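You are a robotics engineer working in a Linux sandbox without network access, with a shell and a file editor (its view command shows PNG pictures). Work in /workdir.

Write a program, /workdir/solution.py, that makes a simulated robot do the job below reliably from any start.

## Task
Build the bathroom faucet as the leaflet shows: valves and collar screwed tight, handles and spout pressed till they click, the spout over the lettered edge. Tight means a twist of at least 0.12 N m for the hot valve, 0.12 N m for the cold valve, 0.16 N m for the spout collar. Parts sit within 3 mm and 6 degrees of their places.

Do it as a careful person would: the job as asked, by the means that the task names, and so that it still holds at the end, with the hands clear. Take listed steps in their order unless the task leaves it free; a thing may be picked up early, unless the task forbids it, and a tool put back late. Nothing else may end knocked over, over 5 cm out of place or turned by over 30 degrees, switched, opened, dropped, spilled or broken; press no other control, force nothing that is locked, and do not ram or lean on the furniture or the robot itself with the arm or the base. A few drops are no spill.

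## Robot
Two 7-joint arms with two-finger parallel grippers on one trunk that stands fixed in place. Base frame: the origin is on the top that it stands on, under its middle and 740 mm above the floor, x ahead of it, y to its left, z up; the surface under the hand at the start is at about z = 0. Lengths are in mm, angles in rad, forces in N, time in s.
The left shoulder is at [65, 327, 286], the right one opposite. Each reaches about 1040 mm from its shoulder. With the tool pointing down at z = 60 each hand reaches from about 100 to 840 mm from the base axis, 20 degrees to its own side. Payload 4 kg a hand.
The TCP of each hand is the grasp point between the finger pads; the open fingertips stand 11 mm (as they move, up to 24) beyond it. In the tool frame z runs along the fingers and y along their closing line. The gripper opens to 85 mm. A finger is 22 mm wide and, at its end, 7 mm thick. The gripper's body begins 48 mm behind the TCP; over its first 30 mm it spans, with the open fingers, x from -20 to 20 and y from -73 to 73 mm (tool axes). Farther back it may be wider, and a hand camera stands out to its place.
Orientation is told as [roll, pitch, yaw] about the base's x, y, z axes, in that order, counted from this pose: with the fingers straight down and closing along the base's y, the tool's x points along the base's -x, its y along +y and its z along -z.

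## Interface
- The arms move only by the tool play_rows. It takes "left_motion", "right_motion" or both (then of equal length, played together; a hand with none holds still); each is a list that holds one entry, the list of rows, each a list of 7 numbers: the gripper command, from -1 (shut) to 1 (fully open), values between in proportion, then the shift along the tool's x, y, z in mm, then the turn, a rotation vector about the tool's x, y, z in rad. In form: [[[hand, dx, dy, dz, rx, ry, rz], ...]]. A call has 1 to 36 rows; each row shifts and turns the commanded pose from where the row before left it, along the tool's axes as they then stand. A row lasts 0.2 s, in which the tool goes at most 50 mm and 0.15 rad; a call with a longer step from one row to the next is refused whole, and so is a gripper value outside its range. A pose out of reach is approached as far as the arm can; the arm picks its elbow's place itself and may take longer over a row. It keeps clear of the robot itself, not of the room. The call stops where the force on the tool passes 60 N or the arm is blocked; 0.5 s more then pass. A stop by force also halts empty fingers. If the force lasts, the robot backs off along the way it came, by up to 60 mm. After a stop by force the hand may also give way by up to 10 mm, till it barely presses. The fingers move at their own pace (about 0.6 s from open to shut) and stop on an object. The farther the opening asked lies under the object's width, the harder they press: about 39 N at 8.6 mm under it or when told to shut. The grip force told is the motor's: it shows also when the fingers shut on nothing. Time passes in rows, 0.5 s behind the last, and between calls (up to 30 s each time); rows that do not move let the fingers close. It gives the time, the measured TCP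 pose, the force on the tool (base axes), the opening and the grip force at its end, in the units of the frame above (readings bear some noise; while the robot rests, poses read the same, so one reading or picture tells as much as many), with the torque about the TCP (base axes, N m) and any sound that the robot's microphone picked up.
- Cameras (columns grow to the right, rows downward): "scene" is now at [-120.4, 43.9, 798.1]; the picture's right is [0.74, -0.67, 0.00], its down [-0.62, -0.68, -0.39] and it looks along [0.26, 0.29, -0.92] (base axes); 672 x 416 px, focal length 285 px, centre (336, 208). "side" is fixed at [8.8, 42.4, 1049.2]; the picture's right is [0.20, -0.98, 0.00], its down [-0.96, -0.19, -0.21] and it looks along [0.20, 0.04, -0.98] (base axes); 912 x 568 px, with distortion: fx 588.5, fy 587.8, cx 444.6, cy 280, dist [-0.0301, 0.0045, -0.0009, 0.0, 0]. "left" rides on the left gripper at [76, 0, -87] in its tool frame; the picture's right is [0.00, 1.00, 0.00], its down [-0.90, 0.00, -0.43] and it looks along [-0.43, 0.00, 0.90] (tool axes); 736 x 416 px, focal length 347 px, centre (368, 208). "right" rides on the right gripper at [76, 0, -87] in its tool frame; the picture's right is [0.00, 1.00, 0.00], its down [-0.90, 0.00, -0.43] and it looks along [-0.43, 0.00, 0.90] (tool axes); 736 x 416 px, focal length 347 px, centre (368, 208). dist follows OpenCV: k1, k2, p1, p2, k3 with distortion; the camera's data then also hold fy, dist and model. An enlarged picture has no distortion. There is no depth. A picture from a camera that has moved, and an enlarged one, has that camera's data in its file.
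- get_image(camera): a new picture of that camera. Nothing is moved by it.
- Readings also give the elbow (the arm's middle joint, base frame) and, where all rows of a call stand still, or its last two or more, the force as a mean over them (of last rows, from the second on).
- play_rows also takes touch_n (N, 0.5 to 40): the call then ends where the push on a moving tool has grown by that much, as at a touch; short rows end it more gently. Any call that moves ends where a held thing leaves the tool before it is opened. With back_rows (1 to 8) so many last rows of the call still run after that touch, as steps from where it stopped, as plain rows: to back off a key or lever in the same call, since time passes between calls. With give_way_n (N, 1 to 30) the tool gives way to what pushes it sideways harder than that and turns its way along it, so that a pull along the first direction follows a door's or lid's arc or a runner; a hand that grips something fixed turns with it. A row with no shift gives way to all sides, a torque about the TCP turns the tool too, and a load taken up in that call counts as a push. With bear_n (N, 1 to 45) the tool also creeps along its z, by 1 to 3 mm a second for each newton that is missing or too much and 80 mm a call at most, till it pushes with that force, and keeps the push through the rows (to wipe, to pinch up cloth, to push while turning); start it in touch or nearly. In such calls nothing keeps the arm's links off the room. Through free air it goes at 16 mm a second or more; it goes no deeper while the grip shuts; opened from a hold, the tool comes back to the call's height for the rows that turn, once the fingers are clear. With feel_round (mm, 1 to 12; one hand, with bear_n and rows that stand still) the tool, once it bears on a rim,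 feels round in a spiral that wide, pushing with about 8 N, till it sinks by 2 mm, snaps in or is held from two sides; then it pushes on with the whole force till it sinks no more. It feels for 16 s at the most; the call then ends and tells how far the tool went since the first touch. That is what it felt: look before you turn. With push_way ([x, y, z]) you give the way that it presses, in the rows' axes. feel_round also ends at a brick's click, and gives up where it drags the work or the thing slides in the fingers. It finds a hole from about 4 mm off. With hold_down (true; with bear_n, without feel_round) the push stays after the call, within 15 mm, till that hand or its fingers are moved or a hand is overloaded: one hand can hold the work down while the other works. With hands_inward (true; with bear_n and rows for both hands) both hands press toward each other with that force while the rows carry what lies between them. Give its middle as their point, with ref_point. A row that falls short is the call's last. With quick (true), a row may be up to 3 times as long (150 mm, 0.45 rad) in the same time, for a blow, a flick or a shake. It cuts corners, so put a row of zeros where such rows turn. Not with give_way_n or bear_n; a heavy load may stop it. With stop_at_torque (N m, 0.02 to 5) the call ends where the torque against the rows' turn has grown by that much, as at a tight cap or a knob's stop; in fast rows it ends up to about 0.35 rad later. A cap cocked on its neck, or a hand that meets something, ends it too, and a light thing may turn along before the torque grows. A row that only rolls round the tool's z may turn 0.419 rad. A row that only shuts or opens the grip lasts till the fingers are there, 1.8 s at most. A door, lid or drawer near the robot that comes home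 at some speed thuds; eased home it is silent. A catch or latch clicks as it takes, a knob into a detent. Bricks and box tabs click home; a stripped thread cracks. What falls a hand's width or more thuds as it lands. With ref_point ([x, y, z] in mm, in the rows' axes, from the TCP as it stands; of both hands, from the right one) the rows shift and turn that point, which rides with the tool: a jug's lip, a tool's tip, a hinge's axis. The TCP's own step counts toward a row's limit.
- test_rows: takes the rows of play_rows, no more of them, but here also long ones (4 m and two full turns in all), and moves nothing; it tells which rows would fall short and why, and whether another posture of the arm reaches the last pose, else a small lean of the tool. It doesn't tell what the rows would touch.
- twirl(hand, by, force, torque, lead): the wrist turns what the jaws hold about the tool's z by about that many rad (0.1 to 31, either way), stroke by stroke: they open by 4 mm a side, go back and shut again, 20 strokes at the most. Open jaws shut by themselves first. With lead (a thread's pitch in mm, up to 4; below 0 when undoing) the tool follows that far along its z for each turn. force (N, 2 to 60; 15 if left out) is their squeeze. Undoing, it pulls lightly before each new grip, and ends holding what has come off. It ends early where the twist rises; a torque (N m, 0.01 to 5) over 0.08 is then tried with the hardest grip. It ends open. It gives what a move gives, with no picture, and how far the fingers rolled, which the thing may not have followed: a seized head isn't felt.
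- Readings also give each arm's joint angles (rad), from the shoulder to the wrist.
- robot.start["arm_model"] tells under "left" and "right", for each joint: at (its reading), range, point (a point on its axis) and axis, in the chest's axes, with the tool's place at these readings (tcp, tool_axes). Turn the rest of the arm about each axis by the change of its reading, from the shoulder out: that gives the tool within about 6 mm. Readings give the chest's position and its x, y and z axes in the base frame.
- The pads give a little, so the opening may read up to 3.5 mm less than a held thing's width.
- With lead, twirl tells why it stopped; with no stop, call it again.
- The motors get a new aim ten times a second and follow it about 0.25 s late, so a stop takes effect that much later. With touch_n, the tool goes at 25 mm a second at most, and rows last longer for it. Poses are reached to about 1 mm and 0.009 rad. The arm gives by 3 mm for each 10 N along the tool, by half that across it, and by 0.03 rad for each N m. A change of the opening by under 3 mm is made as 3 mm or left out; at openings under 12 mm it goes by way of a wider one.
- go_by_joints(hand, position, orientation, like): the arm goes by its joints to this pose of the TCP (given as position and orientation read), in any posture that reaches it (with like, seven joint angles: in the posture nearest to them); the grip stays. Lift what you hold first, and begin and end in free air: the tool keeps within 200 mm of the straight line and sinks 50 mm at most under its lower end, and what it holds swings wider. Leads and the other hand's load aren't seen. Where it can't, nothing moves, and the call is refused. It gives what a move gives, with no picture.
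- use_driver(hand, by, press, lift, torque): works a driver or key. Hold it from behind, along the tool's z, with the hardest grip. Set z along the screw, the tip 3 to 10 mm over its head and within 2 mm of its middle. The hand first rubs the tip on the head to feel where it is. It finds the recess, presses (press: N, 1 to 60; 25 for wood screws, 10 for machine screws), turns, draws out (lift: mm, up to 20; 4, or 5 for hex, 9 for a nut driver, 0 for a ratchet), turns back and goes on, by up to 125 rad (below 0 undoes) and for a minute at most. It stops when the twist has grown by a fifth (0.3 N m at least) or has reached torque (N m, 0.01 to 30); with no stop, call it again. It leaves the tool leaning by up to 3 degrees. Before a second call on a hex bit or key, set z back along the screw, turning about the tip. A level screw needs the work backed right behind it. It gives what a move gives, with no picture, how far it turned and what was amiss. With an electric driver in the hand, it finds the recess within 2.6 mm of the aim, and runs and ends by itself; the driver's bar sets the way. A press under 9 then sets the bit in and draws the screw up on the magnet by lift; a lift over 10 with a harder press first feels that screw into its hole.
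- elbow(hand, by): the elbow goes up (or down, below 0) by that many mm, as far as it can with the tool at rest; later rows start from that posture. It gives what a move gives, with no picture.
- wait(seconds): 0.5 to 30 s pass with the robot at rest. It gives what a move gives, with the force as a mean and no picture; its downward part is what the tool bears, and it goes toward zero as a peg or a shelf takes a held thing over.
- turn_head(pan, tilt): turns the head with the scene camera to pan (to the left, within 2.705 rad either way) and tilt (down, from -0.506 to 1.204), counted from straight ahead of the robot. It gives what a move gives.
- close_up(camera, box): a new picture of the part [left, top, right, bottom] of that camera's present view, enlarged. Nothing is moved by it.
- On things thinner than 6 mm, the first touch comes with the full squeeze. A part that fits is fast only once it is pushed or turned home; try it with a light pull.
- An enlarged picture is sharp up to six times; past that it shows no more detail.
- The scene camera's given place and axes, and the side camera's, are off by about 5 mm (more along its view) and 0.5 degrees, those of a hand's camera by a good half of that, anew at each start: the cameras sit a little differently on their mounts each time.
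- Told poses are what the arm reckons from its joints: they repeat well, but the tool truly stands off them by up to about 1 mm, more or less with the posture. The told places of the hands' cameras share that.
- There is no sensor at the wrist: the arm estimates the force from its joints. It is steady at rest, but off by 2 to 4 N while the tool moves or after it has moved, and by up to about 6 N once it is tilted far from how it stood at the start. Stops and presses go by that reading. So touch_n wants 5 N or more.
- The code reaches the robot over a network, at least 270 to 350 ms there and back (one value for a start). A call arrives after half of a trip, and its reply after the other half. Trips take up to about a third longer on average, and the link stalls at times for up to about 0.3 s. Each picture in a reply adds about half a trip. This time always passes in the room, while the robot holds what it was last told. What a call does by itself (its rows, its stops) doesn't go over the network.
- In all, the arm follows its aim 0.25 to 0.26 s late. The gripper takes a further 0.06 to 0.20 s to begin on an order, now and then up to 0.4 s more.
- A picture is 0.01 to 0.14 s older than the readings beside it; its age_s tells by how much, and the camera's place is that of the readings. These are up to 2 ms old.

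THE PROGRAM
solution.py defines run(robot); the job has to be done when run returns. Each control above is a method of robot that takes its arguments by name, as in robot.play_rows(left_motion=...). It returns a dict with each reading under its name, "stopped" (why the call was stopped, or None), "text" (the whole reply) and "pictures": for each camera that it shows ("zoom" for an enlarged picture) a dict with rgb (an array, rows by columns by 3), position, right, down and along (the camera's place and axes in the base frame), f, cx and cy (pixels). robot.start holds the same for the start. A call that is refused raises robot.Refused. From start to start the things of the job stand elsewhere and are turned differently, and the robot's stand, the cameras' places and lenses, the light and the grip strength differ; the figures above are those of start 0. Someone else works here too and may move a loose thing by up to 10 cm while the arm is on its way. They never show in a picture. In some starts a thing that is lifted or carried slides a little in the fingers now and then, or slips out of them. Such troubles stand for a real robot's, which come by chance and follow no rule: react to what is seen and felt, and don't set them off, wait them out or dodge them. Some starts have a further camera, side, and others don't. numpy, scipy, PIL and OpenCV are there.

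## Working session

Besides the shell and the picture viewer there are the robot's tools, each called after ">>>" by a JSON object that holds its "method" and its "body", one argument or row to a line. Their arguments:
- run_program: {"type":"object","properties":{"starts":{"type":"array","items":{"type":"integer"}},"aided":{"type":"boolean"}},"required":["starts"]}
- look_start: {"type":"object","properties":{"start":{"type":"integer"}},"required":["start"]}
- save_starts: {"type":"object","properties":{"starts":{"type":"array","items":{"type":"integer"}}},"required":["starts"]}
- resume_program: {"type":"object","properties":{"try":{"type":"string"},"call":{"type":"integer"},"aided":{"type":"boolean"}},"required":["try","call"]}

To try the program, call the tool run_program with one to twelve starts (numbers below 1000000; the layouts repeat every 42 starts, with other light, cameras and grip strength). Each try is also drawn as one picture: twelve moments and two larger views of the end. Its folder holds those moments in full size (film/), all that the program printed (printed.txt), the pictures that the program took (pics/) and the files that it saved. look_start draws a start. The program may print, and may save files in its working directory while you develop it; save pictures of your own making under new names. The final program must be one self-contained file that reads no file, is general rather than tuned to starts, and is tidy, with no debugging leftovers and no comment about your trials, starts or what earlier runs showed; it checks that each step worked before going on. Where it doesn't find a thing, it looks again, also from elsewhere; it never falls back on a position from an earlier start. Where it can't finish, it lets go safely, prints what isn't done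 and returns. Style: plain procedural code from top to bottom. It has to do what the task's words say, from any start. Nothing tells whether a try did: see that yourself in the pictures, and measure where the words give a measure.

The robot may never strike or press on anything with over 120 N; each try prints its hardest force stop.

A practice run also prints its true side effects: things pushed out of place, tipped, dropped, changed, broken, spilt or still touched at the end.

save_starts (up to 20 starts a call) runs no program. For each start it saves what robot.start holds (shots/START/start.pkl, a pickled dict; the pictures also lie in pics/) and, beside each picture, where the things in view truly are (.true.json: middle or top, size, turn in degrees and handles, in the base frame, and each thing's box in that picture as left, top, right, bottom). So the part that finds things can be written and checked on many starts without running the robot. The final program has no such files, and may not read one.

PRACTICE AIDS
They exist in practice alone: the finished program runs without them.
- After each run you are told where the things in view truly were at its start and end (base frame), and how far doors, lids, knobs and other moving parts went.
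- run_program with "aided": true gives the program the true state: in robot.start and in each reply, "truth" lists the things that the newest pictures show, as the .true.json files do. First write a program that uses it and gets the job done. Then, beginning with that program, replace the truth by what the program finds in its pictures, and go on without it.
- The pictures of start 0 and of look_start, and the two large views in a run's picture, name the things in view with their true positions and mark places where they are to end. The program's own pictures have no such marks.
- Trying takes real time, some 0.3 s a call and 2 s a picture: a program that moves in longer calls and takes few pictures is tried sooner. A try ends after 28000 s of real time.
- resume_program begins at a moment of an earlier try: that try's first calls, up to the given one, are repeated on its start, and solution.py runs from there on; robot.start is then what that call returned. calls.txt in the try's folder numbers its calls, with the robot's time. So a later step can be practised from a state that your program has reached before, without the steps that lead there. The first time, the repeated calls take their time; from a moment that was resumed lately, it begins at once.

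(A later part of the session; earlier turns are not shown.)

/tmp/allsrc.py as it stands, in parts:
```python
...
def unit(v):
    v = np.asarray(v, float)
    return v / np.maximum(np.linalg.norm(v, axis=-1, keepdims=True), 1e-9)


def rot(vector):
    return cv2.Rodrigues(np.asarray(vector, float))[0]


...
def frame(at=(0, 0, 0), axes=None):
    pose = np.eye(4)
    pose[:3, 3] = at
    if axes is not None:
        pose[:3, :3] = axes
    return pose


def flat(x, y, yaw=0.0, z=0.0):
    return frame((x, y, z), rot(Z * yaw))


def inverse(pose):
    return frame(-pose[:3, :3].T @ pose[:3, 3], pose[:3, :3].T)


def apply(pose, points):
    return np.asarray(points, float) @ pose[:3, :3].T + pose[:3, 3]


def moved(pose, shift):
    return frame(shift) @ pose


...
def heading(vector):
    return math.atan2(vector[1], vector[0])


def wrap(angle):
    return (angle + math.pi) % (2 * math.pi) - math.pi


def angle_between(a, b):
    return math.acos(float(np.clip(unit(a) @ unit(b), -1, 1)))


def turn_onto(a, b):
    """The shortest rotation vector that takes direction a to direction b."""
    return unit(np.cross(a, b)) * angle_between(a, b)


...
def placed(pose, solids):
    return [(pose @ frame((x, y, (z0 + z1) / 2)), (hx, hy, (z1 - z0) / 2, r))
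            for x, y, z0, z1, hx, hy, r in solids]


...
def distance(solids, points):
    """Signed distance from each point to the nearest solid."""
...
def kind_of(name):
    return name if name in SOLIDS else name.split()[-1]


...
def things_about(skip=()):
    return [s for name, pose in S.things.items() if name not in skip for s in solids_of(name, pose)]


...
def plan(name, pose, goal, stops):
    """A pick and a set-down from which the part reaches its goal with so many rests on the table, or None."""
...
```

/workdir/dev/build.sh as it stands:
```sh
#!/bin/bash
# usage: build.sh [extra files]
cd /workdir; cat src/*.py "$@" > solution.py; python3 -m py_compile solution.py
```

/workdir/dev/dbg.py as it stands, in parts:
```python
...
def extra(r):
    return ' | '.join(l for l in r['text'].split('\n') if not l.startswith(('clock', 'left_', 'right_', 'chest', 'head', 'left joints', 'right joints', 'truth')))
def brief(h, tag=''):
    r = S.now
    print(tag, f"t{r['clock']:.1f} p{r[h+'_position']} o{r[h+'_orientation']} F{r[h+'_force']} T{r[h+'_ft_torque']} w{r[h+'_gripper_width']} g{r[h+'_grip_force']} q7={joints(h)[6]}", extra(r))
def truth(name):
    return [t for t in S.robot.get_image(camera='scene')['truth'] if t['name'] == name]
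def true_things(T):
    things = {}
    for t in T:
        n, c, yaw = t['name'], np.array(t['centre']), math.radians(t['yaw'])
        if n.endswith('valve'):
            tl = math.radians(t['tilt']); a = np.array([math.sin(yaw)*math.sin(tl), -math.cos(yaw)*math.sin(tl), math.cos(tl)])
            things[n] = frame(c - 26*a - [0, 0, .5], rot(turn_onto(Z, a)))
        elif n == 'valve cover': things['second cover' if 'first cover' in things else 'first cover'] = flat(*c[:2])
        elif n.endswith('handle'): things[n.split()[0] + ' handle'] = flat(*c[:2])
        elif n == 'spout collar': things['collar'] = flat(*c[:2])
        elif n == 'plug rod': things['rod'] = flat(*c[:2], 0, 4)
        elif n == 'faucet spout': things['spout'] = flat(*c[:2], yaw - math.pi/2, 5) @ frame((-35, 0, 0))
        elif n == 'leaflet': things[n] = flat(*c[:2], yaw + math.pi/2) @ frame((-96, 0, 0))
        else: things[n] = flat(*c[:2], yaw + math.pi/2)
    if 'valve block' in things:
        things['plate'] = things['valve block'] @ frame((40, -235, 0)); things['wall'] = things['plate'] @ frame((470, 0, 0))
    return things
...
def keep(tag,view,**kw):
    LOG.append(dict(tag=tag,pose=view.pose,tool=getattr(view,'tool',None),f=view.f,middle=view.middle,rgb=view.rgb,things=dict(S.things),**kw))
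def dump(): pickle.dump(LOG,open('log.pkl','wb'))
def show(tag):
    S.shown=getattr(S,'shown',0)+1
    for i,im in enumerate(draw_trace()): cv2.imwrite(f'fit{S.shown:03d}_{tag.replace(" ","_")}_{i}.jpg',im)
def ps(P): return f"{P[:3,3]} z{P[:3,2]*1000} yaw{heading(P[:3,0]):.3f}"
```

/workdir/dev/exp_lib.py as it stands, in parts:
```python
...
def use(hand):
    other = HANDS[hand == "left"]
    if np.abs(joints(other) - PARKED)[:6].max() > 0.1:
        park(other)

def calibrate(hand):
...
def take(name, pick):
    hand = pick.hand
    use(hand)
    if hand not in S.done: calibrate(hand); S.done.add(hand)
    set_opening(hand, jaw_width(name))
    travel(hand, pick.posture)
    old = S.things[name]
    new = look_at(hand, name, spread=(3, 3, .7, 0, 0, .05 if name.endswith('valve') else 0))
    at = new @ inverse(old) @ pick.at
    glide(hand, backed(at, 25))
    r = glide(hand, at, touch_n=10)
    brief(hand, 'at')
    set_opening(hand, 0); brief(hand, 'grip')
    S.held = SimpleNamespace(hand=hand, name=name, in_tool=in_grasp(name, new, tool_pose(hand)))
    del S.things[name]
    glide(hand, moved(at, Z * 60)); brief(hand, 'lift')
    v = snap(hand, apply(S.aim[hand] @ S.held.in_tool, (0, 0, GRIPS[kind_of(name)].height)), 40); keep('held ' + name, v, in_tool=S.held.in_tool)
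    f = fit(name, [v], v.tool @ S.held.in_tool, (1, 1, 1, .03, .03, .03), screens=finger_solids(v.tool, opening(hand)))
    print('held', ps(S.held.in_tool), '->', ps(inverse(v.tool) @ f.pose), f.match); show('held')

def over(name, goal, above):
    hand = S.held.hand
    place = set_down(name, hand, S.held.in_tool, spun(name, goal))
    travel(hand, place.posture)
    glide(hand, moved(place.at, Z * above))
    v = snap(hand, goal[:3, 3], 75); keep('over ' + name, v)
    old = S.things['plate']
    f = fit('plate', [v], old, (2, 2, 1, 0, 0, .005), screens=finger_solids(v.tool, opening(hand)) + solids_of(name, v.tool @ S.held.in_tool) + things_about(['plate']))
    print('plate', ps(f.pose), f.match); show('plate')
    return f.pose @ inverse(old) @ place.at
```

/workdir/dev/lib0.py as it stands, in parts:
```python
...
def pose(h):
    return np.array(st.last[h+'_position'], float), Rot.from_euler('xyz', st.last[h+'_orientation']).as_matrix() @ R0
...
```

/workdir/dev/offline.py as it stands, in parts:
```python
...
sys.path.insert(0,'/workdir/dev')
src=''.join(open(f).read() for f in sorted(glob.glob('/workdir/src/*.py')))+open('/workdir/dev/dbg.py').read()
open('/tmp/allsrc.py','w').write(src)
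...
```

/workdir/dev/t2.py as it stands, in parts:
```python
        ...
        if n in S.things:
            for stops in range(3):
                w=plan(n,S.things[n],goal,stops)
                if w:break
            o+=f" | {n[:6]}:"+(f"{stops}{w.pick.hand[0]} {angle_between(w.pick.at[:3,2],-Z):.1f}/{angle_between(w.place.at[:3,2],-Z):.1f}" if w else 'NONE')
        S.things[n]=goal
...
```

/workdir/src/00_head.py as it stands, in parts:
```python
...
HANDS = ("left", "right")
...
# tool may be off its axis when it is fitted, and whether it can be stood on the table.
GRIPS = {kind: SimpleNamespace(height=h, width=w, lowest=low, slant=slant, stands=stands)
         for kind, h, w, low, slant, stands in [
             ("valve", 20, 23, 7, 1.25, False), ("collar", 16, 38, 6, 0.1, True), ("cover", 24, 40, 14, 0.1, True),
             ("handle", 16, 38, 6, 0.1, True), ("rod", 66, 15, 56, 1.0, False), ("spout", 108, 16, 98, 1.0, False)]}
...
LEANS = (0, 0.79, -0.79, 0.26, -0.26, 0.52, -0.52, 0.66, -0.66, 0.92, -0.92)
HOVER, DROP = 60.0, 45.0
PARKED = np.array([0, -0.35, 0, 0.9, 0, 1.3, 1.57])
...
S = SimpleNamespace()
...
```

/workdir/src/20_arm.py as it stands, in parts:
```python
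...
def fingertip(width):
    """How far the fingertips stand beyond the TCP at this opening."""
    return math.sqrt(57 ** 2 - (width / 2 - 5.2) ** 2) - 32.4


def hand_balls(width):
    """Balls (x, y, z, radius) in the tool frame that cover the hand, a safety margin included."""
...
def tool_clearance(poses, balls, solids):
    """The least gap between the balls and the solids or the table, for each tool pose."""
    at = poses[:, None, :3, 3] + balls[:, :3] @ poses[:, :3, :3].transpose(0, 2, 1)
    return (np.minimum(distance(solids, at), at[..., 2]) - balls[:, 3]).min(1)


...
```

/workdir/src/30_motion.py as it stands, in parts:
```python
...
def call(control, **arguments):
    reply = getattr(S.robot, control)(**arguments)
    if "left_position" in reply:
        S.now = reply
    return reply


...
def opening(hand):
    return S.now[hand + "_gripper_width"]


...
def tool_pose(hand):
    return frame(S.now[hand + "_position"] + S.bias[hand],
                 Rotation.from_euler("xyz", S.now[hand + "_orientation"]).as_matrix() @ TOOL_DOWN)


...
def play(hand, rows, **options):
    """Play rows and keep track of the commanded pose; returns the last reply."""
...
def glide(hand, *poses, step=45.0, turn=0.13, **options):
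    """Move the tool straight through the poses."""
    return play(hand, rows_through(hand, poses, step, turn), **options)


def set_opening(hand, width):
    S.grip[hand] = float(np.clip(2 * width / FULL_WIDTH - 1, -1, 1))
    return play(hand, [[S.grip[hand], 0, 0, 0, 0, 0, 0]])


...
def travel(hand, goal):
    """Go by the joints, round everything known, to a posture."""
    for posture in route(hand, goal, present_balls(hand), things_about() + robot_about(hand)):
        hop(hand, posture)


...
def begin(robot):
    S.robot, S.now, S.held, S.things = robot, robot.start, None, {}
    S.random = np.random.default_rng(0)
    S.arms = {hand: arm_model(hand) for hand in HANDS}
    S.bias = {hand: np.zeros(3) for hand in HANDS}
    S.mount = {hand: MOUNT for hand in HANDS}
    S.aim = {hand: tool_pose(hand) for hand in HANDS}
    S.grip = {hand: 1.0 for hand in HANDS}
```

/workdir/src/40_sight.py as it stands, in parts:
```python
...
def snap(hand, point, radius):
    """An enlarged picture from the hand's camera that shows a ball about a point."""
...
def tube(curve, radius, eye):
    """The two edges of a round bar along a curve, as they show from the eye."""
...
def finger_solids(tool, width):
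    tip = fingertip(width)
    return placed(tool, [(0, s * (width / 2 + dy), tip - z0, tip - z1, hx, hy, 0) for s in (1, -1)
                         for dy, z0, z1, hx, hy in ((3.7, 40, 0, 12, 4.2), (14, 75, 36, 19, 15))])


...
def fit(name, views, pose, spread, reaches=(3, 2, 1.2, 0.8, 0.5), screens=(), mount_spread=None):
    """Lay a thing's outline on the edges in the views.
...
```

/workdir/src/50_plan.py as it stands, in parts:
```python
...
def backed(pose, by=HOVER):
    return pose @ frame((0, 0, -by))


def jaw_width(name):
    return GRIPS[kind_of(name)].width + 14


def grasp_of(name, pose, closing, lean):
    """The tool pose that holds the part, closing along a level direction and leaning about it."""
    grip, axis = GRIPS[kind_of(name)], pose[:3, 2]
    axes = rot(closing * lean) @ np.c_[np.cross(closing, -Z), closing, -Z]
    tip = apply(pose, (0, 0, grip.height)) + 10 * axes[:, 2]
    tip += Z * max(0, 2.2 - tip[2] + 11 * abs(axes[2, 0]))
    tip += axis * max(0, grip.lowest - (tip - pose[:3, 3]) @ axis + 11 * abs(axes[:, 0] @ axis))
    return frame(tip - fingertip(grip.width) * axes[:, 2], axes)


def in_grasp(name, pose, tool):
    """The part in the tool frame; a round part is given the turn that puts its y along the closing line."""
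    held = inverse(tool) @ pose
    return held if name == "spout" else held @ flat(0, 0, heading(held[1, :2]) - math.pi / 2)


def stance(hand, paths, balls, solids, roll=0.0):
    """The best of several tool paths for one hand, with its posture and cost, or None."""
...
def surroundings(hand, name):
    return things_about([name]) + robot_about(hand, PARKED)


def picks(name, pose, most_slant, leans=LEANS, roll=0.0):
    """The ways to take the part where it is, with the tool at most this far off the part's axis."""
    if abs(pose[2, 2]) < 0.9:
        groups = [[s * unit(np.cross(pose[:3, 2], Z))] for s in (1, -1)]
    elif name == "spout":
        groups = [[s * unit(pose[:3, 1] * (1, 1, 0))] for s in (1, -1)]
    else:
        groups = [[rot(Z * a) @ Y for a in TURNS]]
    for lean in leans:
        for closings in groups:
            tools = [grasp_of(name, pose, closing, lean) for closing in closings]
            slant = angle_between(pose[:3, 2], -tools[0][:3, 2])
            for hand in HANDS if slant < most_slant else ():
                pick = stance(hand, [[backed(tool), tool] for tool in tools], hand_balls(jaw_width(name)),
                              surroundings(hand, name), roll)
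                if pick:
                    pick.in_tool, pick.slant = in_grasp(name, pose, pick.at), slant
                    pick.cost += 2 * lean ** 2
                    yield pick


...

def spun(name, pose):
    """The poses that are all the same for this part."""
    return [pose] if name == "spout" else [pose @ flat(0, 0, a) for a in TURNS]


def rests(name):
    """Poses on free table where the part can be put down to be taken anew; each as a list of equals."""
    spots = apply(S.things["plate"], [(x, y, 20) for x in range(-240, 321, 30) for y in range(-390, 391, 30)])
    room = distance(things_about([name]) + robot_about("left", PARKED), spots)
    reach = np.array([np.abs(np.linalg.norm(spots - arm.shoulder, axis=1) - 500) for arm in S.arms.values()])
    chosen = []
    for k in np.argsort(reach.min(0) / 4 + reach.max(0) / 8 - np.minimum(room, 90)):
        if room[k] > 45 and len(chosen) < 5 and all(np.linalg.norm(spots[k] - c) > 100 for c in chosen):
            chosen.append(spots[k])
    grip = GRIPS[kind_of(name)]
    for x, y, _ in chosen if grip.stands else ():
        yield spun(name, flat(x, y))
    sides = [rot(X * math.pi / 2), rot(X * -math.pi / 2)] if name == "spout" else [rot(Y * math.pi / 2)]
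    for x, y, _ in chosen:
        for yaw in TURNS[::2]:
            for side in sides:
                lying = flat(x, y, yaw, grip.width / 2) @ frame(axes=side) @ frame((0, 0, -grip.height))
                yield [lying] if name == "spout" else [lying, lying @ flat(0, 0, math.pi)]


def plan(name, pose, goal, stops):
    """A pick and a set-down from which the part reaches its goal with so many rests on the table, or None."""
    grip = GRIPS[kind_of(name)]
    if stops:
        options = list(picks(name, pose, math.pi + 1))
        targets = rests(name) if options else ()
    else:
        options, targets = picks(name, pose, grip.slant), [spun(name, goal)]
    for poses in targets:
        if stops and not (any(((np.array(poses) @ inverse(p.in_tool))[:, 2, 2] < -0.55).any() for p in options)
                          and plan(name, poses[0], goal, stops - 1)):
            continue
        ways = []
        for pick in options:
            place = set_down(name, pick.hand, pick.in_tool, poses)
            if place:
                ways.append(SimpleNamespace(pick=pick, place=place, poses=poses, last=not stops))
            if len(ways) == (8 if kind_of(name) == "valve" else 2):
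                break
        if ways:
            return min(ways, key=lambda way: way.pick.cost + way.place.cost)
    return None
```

```bash
cd /workdir
python3 - <<'E'
p='/workdir/src/00_head.py';s=open(p).read()
s=s.replace('''TURNS =''','''# Spare grips that only serve to move a lying valve out of a tight place: height, width, along the axis or not.
SPARE_GRIPS = [(41, 8, False), (26, 52, True)]
# The robot keeps these balls of the hand off its own mast and feet, whatever the opening.
GUARD = np.array([(0, 48, 4, 9), (0, -48, 4, 9), (0, 60, -40, 21), (0, -60, -40, 21), (0, 45, -70, 30),
                  (0, -45, -70, 30), (80, 0, -99, 23), (0, 0, -120, 56), (0, 0, -190, 56)], float)
TURNS =''')
open(p,'w').write(s)
p='/workdir/src/20_arm.py';s=open(p).read()
s=s.replace('''    at = poses[:, None, :3, 3] + balls[:, :3] @ poses[:, :3, :3].transpose(0, 2, 1)
    return (np.minimum(distance(solids, at), at[..., 2]) - balls[:, 3]).min(1)
''','''    at, guard = (poses[:, None, :3, 3] + b[:, :3] @ poses[:, :3, :3].transpose(0, 2, 1) for b in (balls, GUARD))
    return np.minimum((np.minimum(distance(solids, at), at[..., 2]) - balls[:, 3]).min(1),
                      (distance(S.posts, guard) - GUARD[:, 3]).min(1))
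''')
open(p,'w').write(s)
p='/workdir/src/30_motion.py';s=open(p).read()
s=s.replace('''    S.bias = {''','''    S.posts = placed(np.eye(4), [(0, 0, -50, 720, 33, 33, 33)]
                     + [(*arm.shoulder[:2], -50, 290, 54, 54, 54) for arm in S.arms.values()])
    S.bias = {''')
open(p,'w').write(s)
p='/workdir/src/50_plan.py';s=open(p).read()
s=s.replace('''def jaw_width(name):
    return GRIPS[kind_of(name)].width + 14


def grasp_of(name, pose, closing, lean):
    """The tool pose that holds the part, closing along a level direction and leaning about it."""
    grip, axis = GRIPS[kind_of(name)], pose[:3, 2]
    axes = rot(closing * lean) @ np.c_[np.cross(closing, -Z), closing, -Z]
    tip = apply(pose, (0, 0, grip.height)) + 10 * axes[:, 2]
    tip += Z * max(0, 2.2 - tip[2] + 11 * abs(axes[2, 0]))
    tip += axis * max(0, grip.lowest - (tip - pose[:3, 3]) @ axis + 11 * abs(axes[:, 0] @ axis))
    return frame(tip - fingertip(grip.width) * axes[:, 2], axes)
''','''def grasp_of(pose, grip, closing, lean):
    """The tool pose that holds the part, closing along a level direction and leaning about it."""
    axis = pose[:3, 2]
    axes = rot(closing * lean) @ np.c_[np.cross(closing, -Z), closing, -Z]
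    tip = apply(pose, (0, 0, grip.height)) + 10 * axes[:, 2]
    tip += Z * max(0, 2.2 - tip[2] + 11 * abs(axes[2, 0]))
    tip += axis * max(0, grip.lowest - (tip - pose[:3, 3]) @ axis + 11 * abs(axes[:, 0] @ axis))
    return frame(tip - fingertip(grip.width) * axes[:, 2], axes)
''')
s=s.replace('''    return held if name == "spout" else held @''','''    return held if name == "spout" or abs(held[1, 2]) > 0.5 else held @''')
a=s.index('def picks');b=s.index('def spun')
s=s[:a]+'''def picks(name, pose, most_slant, leans=LEANS, roll=0.0, grip=None):
    """The ways to take the part where it is, with the tool at most this far off the part's axis."""
    grip = grip or GRIPS[kind_of(name)]
    if abs(pose[2, 2]) < 0.9:
        level = pose[:3, 2] * (1, 1, 0) if grip.endwise else np.cross(pose[:3, 2], Z)
        groups = [[unit(level)], [-unit(level)]]
    elif name == "spout":
        groups = [[s * unit(pose[:3, 1] * (1, 1, 0))] for s in (1, -1)]
    else:
        groups = [[rot(Z * a) @ Y for a in TURNS]]
    solids = {hand: surroundings(hand, name) for hand in HANDS}
    for lean in leans:
        for closings in groups:
            tools = [grasp_of(pose, grip, closing, lean) for closing in closings]
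            slant = angle_between(pose[:3, 2], -tools[0][:3, 2])
            for hand in HANDS if slant < most_slant else ():
                pick = stance(hand, [[backed(tool), tool] for tool in tools], hand_balls(grip.width + JAW_ROOM),
                              solids[hand], roll)
                if pick:
                    pick.in_tool, pick.grip = in_grasp(name, pose, pick.at), grip
                    pick.cost += 2 * lean ** 2
                    yield pick


def set_down(name, pick, poses, roll=0.0):
    """The best way to bring the part, held as in this pick, down to one of the poses, or None."""
    tools = [tool for tool in np.array(poses) @ inverse(pick.in_tool) if tool[2, 2] < -0.3]
    place = stance(pick.hand, [[moved(tool, Z * DROP), tool] for tool in tools],
                   hand_balls(pick.grip.width + JAW_ROOM), surroundings(pick.hand, name), roll)
    if place:
        place.cost += 2 * angle_between(place.at[:3, 2], -Z) ** 2
    return place


'''+s[b:]
s=s.replace('''        options = list(picks(name, pose, math.pi + 1))
''','''        options = list(picks(name, pose, math.pi + 1))
        for spare in SPARE_GRIPS if kind_of(name) == "valve" else ():
            options = options or list(picks(name, pose, math.pi + 1, grip=spare))
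''')
s=s.replace("set_down(name, pick.hand, pick.in_tool, poses)","set_down(name, pick, poses)")
s=s.replace("options, targets = picks(name, pose, grip.slant), [spun(name, goal)]","options, targets = picks(name, pose, GRIPS[kind_of(name)].slant), [spun(name, goal)]").replace('''    grip = GRIPS[kind_of(name)]
    if stops:''','''    if stops:''')
open(p,'w').write(s)
p='/workdir/src/00_head.py';s=open(p).read()
s=s.replace("SPARE_GRIPS = [(41, 8, False), (26, 52, True)]","SPARE_GRIPS = [SimpleNamespace(height=41, width=8, lowest=-99, endwise=False),\n               SimpleNamespace(height=26, width=52, lowest=-99, endwise=True)]")
s=s.replace("stands=stands)","stands=stands, endwise=False)").replace("HOVER, DROP = 60.0, 45.0","HOVER, DROP, JAW_ROOM = 60.0, 45.0, 11.0").replace('("valve", 20, 23,','("valve", 20, 26.5,')
open(p,'w').write(s)
s=open('/workdir/dev/exp_lib.py').read()
s=s.replace("set_opening(hand, jaw_width(name))","set_opening(hand, pick.grip.width + JAW_ROOM)").replace("in_tool=in_grasp(name, new, tool_pose(hand)))","grip=pick.grip, in_tool=in_grasp(name, new, tool_pose(hand)))").replace("set_down(name, hand, S.held.in_tool, spun","set_down(name, S.held, spun")
open('/workdir/dev/exp_lib.py','w').write(s)
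s=open('/workdir/dev/dbg.py').read()
s=s.replace("things[n] = frame(c - 26*a - [0, 0, .5], rot(turn_onto(Z, a)))","yy = unit(np.cross(Z, a)) if tl > .1 else Y; things[n] = frame(c - 26*a - [0, 0, .5], np.c_[np.cross(yy, a), yy, a])")
s=s.replace('''        elif n == 'faucet spout': things['spout'] = flat(*c[:2], yaw - math.pi/2, 5) @ frame((-35, 0, 0))''','''        elif n == 'faucet spout': things['spout'] = flat(*c[:2], yaw - math.pi/2, 5.5) @ frame((-37, 0, 0), rot(Y*.035))''')
open('/workdir/dev/dbg.py','w').write(s)
E
sed -i "s/for stops in range(3)/for stops in range(2)/; s/{stops}{w.pick.hand\[0\]} /{stops}{w.pick.hand[0]}w{w.pick.grip.width} /" dev/t2.py; time python3 dev/t2.py 1 5 7 8 9 10 11 21 33 2 18 20 36 37 39 30
```

```text
1 plate[302.  80.] | hot va:0rw26.5 0.7/0.9 twlr | cold v:1rw52 0.3/0.3 twlr | collar:0rw38 0.0/0.0 twlr | first :0rw40 0.0/0.0 | second:0lw40 0.0/0.0 | hot ha:0rw38 0.0/0.0 | cold h:0lw38 0.0/0.0 | rod:0rw15 0.0/0.0 | spout:0rw16 0.0/0.0 3.1
5 plate[302. 180.] | hot va:0rw26.5 0.3/0.9 twlr | cold v:1rw52 0.5/0.5 twlr | collar:0lw38 0.0/0.0 twlr | first :0rw40 0.0/0.0 | second:0lw40 0.0/0.0 | hot ha:0rw38 0.0/0.0 | cold h:0rw38 0.0/0.0 | rod:0lw15 0.0/0.0 | spout:0rw16 0.0/0.0 2.9
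7 plate[302.  80.] | hot va:0rw26.5 0.8/0.8 twlr | cold v:NONE twlr | collar:1rw38 0.8/0.8 twlr | first :0rw40 0.0/0.0 | second:0rw40 0.0/0.0 | hot ha:0lw38 0.0/0.0 | cold h:0rw38 0.0/0.0 | rod:0lw15 0.0/0.0 | spout:0lw16 0.0/0.0 3.9
8 plate[302. 230.] | hot va:0rw26.5 0.7/0.9 twlr | cold v:0lw26.5 0.9/0.7 twlr | collar:0rw38 0.0/0.0 twlr | first :0lw40 0.0/0.0 | second:0lw40 0.0/0.0 | hot ha:0rw38 0.0/0.0 | cold h:0rw38 0.0/0.0 | rod:0rw15 0.0/0.0 | spout:0rw16 0.0/0.0 2.7
9 plate[302. 230.] | hot va:0lw26.5 0.5/1.1 twlr | cold v:1rw8 0.3/0.3 twlr | collar:0lw38 0.0/0.0 twlr | first :1lw40 0.8/0.8 | second:0lw40 0.0/0.0 | hot ha:0rw38 0.0/0.0 | cold h:0lw38 0.0/0.0 | rod:0rw15 0.0/0.0 | spout:0rw16 0.0/0.0 3.7
10 plate[302.  80.] | hot va:0lw26.5 0.8/0.8 twlr | cold v:NONE twlr | collar:0rw38 0.0/0.0 twlr | first :0rw40 0.0/0.0 | second:0lw40 0.0/0.0 | hot ha:0lw38 0.0/0.0 | cold h:0rw38 0.0/0.0 | rod:0rw15 0.0/0.0 | spout:0rw16 0.0/0.0 2.7
11 plate[252. 130.] | hot va:1rw26.5 0.0/0.0 twr | cold v:1rw8 0.0/0.0 twlr | collar:0lw38 0.0/0.0 twlr | first :0rw40 0.0/0.0 | second:0rw40 0.0/0.0 | hot ha:0rw38 0.0/0.0 | cold h:0rw38 0.0/0.0 | rod:0lw15 0.0/0.0 | spout:0rw16 0.0/0.0 3.3
21 plate[252. 230.] | hot va:0lw26.5 0.8/0.8 twr | cold v:NONE twlr | collar:0rw38 0.0/0.0 twr | first :1lw40 0.0/0.0 | second:0lw40 0.0/0.0 | hot ha:0rw38 0.0/0.0 | cold h:0rw38 0.0/0.0 | rod:0rw15 0.0/0.0 | spout:0rw16 0.0/0.0 3.2
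33 plate[252.  30.] | hot va:0rw26.5 0.8/0.8 twlr | cold v:1rw26.5 0.5/0.5 twlr | collar:0lw38 0.0/0.0 twlr | first :0rw40 0.0/0.0 | second:1rw40 0.8/0.8 | hot ha:0rw38 0.0/0.0 | cold h:0lw38 0.0/0.0 | rod:0lw15 0.0/0.0 | spout:0lw16 0.0/0.0 3.8
2 plate[302.  80.] | hot va:0rw26.5 0.8/0.8 twlr | cold v:0rw26.5 0.7/0.9 twlr | collar:0lw38 0.0/0.0 twlr | first :0rw40 0.0/0.0 | second:1rw40 0.8/0.8 | hot ha:0rw38 0.0/0.0 | cold h:0lw38 0.0/0.0 | rod:0rw15 0.0/0.0 | spout:0rw16 0.0/0.0 4.1
18 plate[202. 230.] | hot va:1lw26.5 0.3/0.3 twr | cold v:0rw26.5 0.8/0.8 twr | collar:1lw38 0.8/0.8 twr | first :1rw40 0.8/0.8 | second:1lw40 0.0/0.0 | hot ha:0rw38 0.0/0.0 | cold h:0rw38 0.0/0.0 | rod:0rw15 0.0/0.0 | spout:0rw16 0.0/0.0 6.0
20 plate[302. 180.] | hot va:0rw26.5 0.7/0.9 twlr | cold v:0lw26.5 0.8/0.8 twlr | collar:0lw38 0.0/0.0 twlr | first :0rw40 0.0/0.0 | second:1rw40 0.8/0.8 | hot ha:0rw38 0.0/0.0 | cold h:0rw38 0.0/0.0 | rod:0rw15 0.0/0.0 | spout:0rw16 0.0/0.0 4.1
36 plate[302. 230.] | hot va:0lw26.5 0.8/0.8 twlr | cold v:1rw26.5 0.0/0.0 twlr | collar:0lw38 0.0/0.0 twlr | first :0rw40 0.0/0.0 | second:1rw40 0.8/0.8 | hot ha:0rw38 0.0/0.0 | cold h:0rw38 0.0/0.0 | rod:0rw15 0.0/0.0 | spout:0rw16 0.0/0.0 4.4
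37 plate[302. 230.] | hot va:0lw26.5 0.7/0.9 twlr | cold v:1lw26.5 0.3/0.3 twlr | collar:1rw38 0.8/0.8 twlr | first :0lw40 0.0/0.0 | second:0lw40 0.0/0.0 | hot ha:0rw38 0.0/0.0 | cold h:0lw38 0.0/0.0 | rod:0rw15 0.0/0.0 | spout:0rw16 0.0/0.0 4.2
39 plate[302. 180.] twlr | cold v:0rw26.5 0.8/0.8 twlr | collar:0lw38 0.0/0.0 twlr | first :0lw40 0.0/0.0 | second:1rw40 0.8/0.8 | hot ha:0rw38 0.0/0.0 | cold h:0rw38 0.0/0.0 | rod:0lw15 0.0/0.0 | spout:0rw16 0.0/0.0 3.6
30 plate[302. -20.] | hot va:1lw26.5 0.0/0.0 twlr | cold v:NONE twlr | collar:0rw38 0.0/0.0 twlr | first :0lw40 0.0/0.0 | second:0rw40 0.0/0.0 | hot ha:0lw38 0.0/0.0 | cold h:1lw38 0.8/0.8 | rod:0rw15 0.0/0.0 | spout:0lw16 0.0/0.0 4.2
real	1m0.180s
user	1m0.229s
sys	0m0.055s
```

```bash
cd /workdir && cat > dev/exp_b.py <<'E'

def where(name):
    print('   TRUE', [(t['centre'], t['yaw'], t['tilt'], t['foot_top_z']) for t in truth(name)])

def refresh():
    T = {}
    for cam in ('scene', 'side'):
        for t in S.robot.get_image(camera=cam)['truth']: T[(t['name'], tuple(t['centre']))] = t
    new = true_things(T.values())
    for n in new:
        if n in S.loose and 'cover' not in n and np.linalg.norm(new[n][:3, 3] - S.things[n][:3, 3]) > 5: print('MOVED', n); S.things[n] = new[n]

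def bring(name, xyz, sink, feel=0, bear=10):
    refresh(); S.loose.discard(name)
    goal = S.things['plate'] @ flat(xyz[0], xyz[1], math.pi * (name == 'spout'), xyz[2])
    way = plan(name, S.things[name], goal, 0)
    hand = way.pick.hand
    take(name, way.pick)
    goal = S.things['plate'] @ flat(xyz[0], xyz[1], math.pi * (name == 'spout'), xyz[2])
    at = over(name, goal, 15)
    glide(hand, moved(at, Z * 3))
    r = glide(hand, moved(at, Z * -sink), touch_n=6); brief(hand, 'touch')
    here(name)
    keep('in ' + name, snap(hand, goal[:3, 3], 50))
    return hand

def here(name):
    print('   ', name, ps(inverse(S.things['plate']) @ tool_pose(S.held.hand) @ S.held.in_tool))

def let(hand, name):
    S.things[name] = tool_pose(hand) @ S.held.in_tool; w = S.held.grip.width; S.held = None
    set_opening(hand, w + 10)
    glide(hand, backed(S.aim[hand], 60))
    keep('left ' + name, snap(hand, apply(S.things[name], (0, 0, 20)), 50))

def tz(hand): return S.now[hand + '_ft_torque'][2]

def curve(hand, n, step=.02):
    set_opening(hand, 0); o = [(0, tz(hand))]; y0 = S.now[hand + '_orientation'][2]
    for k in range(n):
        r = play(hand, [[-1, 0, 0, 0, 0, 0, step]]); o.append((round(wrap(y0 - S.now[hand + '_orientation'][2]), 3), tz(hand)))
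        if extra(r): print(k, extra(r))
    print('curve', o)

def run(robot):
    begin(robot); S.done = set()
    T = {(t['name'], tuple(t['centre'])): t for t in robot.start['truth']}
    S.things = true_things(T.values()); S.loose = set(S.things) - {'plate', 'wall'}
    try:
        for name, y, tq in (('hot valve', 75, .2), ('cold valve', -75, .3)):
            hand = bring(name, (0, y, 52), 14)
            let(hand, name); where(name)
            S.things[name] = S.things['plate'] @ flat(0, y, 0, 46)
            pick = min(picks(name, S.things[name] @ flat(0, 0, 0, 4), .1, [0], 1.0), key=lambda p: p.cost + (p.hand != hand))
            hand = pick.hand; use(hand)
            if hand not in S.done: calibrate(hand); S.done.add(hand)
            set_opening(hand, 40); travel(hand, pick.posture)
            v = snap(hand, S.things[name][:3, 3], 75); keep('tw ' + name, v)
            old = S.things['plate']
            f = fit('plate', [v], old, (2, 2, 1, 0, 0, .005), screens=finger_solids(v.tool, opening(hand)) + things_about(['plate'])); show('plate')
            at = f.pose @ inverse(old) @ pick.at
            glide(hand, at, touch_n=8); brief(hand, 'at')
            for k in range(2):
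                r = call('twirl', hand=hand, by=31, force=15, torque=tq, lead=1.5); brief(hand, 'twirl'); where(name)
                if 'twist' in r['text'] or 'tight' in r['text']: break
            S.aim[hand] = tool_pose(hand)
            if y > 0: curve(hand, 40); where(name)
            keep('tight ' + name, snap(hand, S.things[name][:3, 3], 40))
            set_opening(hand, 40); glide(hand, backed(S.aim[hand], 60))
            S.things[name] = S.things['plate'] @ flat(0, y, 0, 40)
            keep('tight ' + name, snap(hand, S.things[name][:3, 3], 40))
        name = 'collar'
        hand = bring(name, (0, 0, 60), 20); where('spout collar')
        set_opening(hand, 46); mid = S.aim[hand]
        glide(hand, backed(mid, 30))
        a = wrap(heading(mid[:3, 1]) - heading(S.things['plate'][:3, 1])); a = wrap(2 * a) / 2
        mid = mid @ flat(0, 0, a, -4)
        glide(hand, backed(mid, 30) @ flat(0, 0, -.8)); glide(hand, mid @ flat(0, 0, -.8), touch_n=8); brief(hand, 'ready')
        for k in range(20):
            set_opening(hand, 0); t0 = tz(hand)
            r = play(hand, [[-1, 0, 0, .05, 0, 0, .2]] * 8, stop_at_torque=.12); brief(hand, f'stroke {t0}')
            if k % 3 == 0: where('spout collar')
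            if r['stopped']: break
            set_opening(hand, 45)
            play(hand, [[S.grip[hand], 0, 0, 0, 0, 0, -.4]] * 4)
        where('spout collar'); curve(hand, 12); where('spout collar')
        let(hand, name)
        for name, y in (('first cover', 75), ('second cover', -75)):
            hand = bring(name, (0, y, 92), 58); let(hand, name); where('valve cover')
        for name, y in (('hot handle', 75), ('cold handle', -75)):
            hand = bring(name, (0, y, 92), 20); where(name.replace(' ', ' faucet '))
            for b in (10, 20, 30, 40):
                r = play(hand, [[-1, 0, 0, 0, 0, 0, 0]] * 8, bear_n=b); brief(hand, f'bear {b}'); here(name)
            let(hand, name); where(name.replace(' ', ' faucet '))
        hand = bring('rod', (38, 0, 68), 58); where('plug rod'); let(hand, 'rod'); where('plug rod')
        hand = bring('spout', (0, 0, 68), 40); where('faucet spout')
        for b in (10, 20, 30, 40):
            r = play(hand, [[-1, 0, 0, 0, 0, 0, 0]] * 8, bear_n=b); brief(hand, f'bear {b}'); here('spout')
        let(hand, 'spout'); where('faucet spout')
    finally:
        dump()
E
dev/build.sh dev/dbg.py dev/exp_lib.py dev/exp_b.py
```

```text
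(no output)
```

>>> {"method": "run_program", "body": {
  "starts": [8],
  "aided": true
}}

```text
start 8: the program ran to its end; ended at 745 s after 329 calls; force stops 0; side effects: none; picture: runs/012_start8/film.png
truly, at the start (base frame, mm): valve cover middle [520.0, 550.0, 19.0], turned -150.0 degrees; valve cover middle [372.0, 525.0, 19.0], turned 55.0 degrees; plug rod middle [402.0, -68.0, 41.0], turned -79.0 degrees; hot valve middle [366.0, 394.0, 12.0], turned -11.0 degrees; hot faucet handle middle [419.0, 191.0, 13.0], turned 134.0 degrees; cold valve middle [148.0, 513.0, 12.0], turned 48.0 degrees; cold faucet handle middle [173.0, 8.0, 13.0], turned 98.0 degrees; spout collar middle [401.0, 301.0, 13.0], turned 73.0 degrees; faucet spout middle [352.0, 0.0, 80.0], turned -79.0 degrees; spout block middle [394.0, -28.0, 17.0], turned -79.0 degrees; leaflet middle [630.0, 235.0, 133.0], turned -90.0 degrees; valve block middle [262.0, 465.0, 10.0], turned -90.0 degrees
truly, at the end (base frame, mm): valve cover middle [303.0, 305.0, 57.0], turned -180.0 degrees; valve cover middle [302.0, 155.0, 57.0], turned -6.0 degrees; plug rod middle [340.0, 230.0, 74.0], turned -79.0 degrees; hot valve middle [302.0, 305.0, 66.0], turned -165.0 degrees; hot faucet handle middle [302.0, 305.0, 90.0], turned 149.0 degrees; cold faucet handle middle [302.0, 155.0, 90.0], turned 82.0 degrees; spout collar middle [302.0, 230.0, 59.0], turned -86.0 degrees; faucet spout middle [264.0, 229.0, 117.0], turned -89.0 degrees; valve block middle [262.0, 465.0, 10.0], turned -90.0 degrees; spout block middle [394.0, -29.0, 17.0], turned -79.0 degrees; leaflet middle [630.0, 235.0, 133.0], turned -90.0 degrees
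000.] yaw3.142 -> [-0.89  0.08 81.1 ] z[   9.22   -1.5  -999.97] yaw-3.142 0.86034846
plate [302.13 227.77  -0.05] z[   0.    0. 1000.] yaw0.001 0.6937812
touch t703.6 p[340.3, 229.9, 118.1] o[0.0, 0.002, 2.618] F[0.7, -0.9, 0.9] T[0.04, 0.02, -0.09] w14.8 g36.9 q7=-1.641 stopped in row 2 (right hand): the force on the tool changed by as much as was asked; the commanded pose now lies on the row's line, as far along as the tool got
    rod [37.37 -2.45 37.53] z[   0.   -0. 1000.] yaw2.617
   TRUE [([340.0, 230.0, 74.0], -79.0, 0, [38.0, 111.0])]
   TRUE [([340.0, 230.0, 74.0], -79.0, 0, [38.0, 111.0])]
see spout [388.25   4.54   5.47] z[-34.35  -6.68 999.39] yaw-2.950 d [-0.07 -2.52 -0.03] 0.94
at t718.5 p[384.2, 5.1, 128.2] o[0.004, 0.002, -2.949] F[1.2, -1.5, 0.2] T[0.15, 0.09, -0.02] w25.6 g0.0 q7=-0.637 
grip t719.7 p[384.3, 5.1, 128.3] o[0.004, 0.002, -2.949] F[1.3, -1.5, 0.3] T[0.14, 0.11, -0.03] w16.0 g36.4 q7=-0.637 
lift t720.9 p[383.9, 4.8, 188.8] o[0.002, 0.004, -2.949] F[1.3, -0.4, -2.9] T[0.02, 0.14, -0.19] w16.0 g36.7 q7=-0.634 
held [  3.21  -0.34 123.27] z[ -32.99    3.98 -999.45] yaw-3.141 -> [  3.76  -0.12 123.29] z[ -37.72    0.85 -999.3 ] yaw3.132 0.9239101
plate [302.01 227.9   -0.07] z[   0.    0. 1000.] yaw0.001 0.74010307
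touch t730.4 p[302.2, 229.6, 165.9] o[0.004, -0.033, -3.14] F[0.0, -1.3, 0.1] T[0.03, -0.09, -0.03] w16.0 g36.7 q7=-1.143 stopped in row 1 (right hand): the force on the tool changed by as much as was asked; the commanded pose now lies on the row's line, as far along as the tool got
    spout [-1.4  -2.37 42.46] z[  -0.      0.02 1000.  ] yaw3.141
   TRUE [([268.0, 230.0, 118.0], -90.0, 0, [45.0, 192.0])]
bear 10 t733.8 p[302.1, 229.8, 165.9] o[0.006, -0.031, -3.14] F[-1.0, -3.8, 8.6] T[-0.13, -0.04, -0.03] w16.0 g36.7 q7=-1.143 
    spout [-0.85 -2.06 43.06] z[  -2.      2.02 1000.  ] yaw3.141
bear 20 t736.2 p[302.0, 230.1, 166.1] o[0.006, -0.033, -3.14] F[-2.2, -6.9, 18.6] T[-0.34, 0.05, -0.03] w16.0 g36.6 q7=-1.143 
    spout [-1.2  -1.76 43.26] z[  -0.      2.02 1000.  ] yaw3.141
bear 30 t738.6 p[302.0, 230.4, 166.0] o[-0.002, -0.031, -3.14] F[-2.9, -8.4, 28.1] T[-0.37, 0.07, -0.04] w16.0 g36.9 q7=-1.143 
    spout [-0.95 -0.47 43.16] z[ -2.    -5.98 999.98] yaw3.141
bear 40 t741.0 p[303.5, 230.4, 150.2] o[0.0, -0.026, -3.142] F[-2.2, -9.3, 32.7] T[-0.54, -0.04, -0.03] w16.0 g36.5 q7=-1.143 
    spout [ 1.17 -0.72 27.35] z[ -7.01  -3.97 999.97] yaw3.139
   TRUE [([264.0, 229.0, 117.0], -89.0, 4, [41.0, 193.0])]
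```

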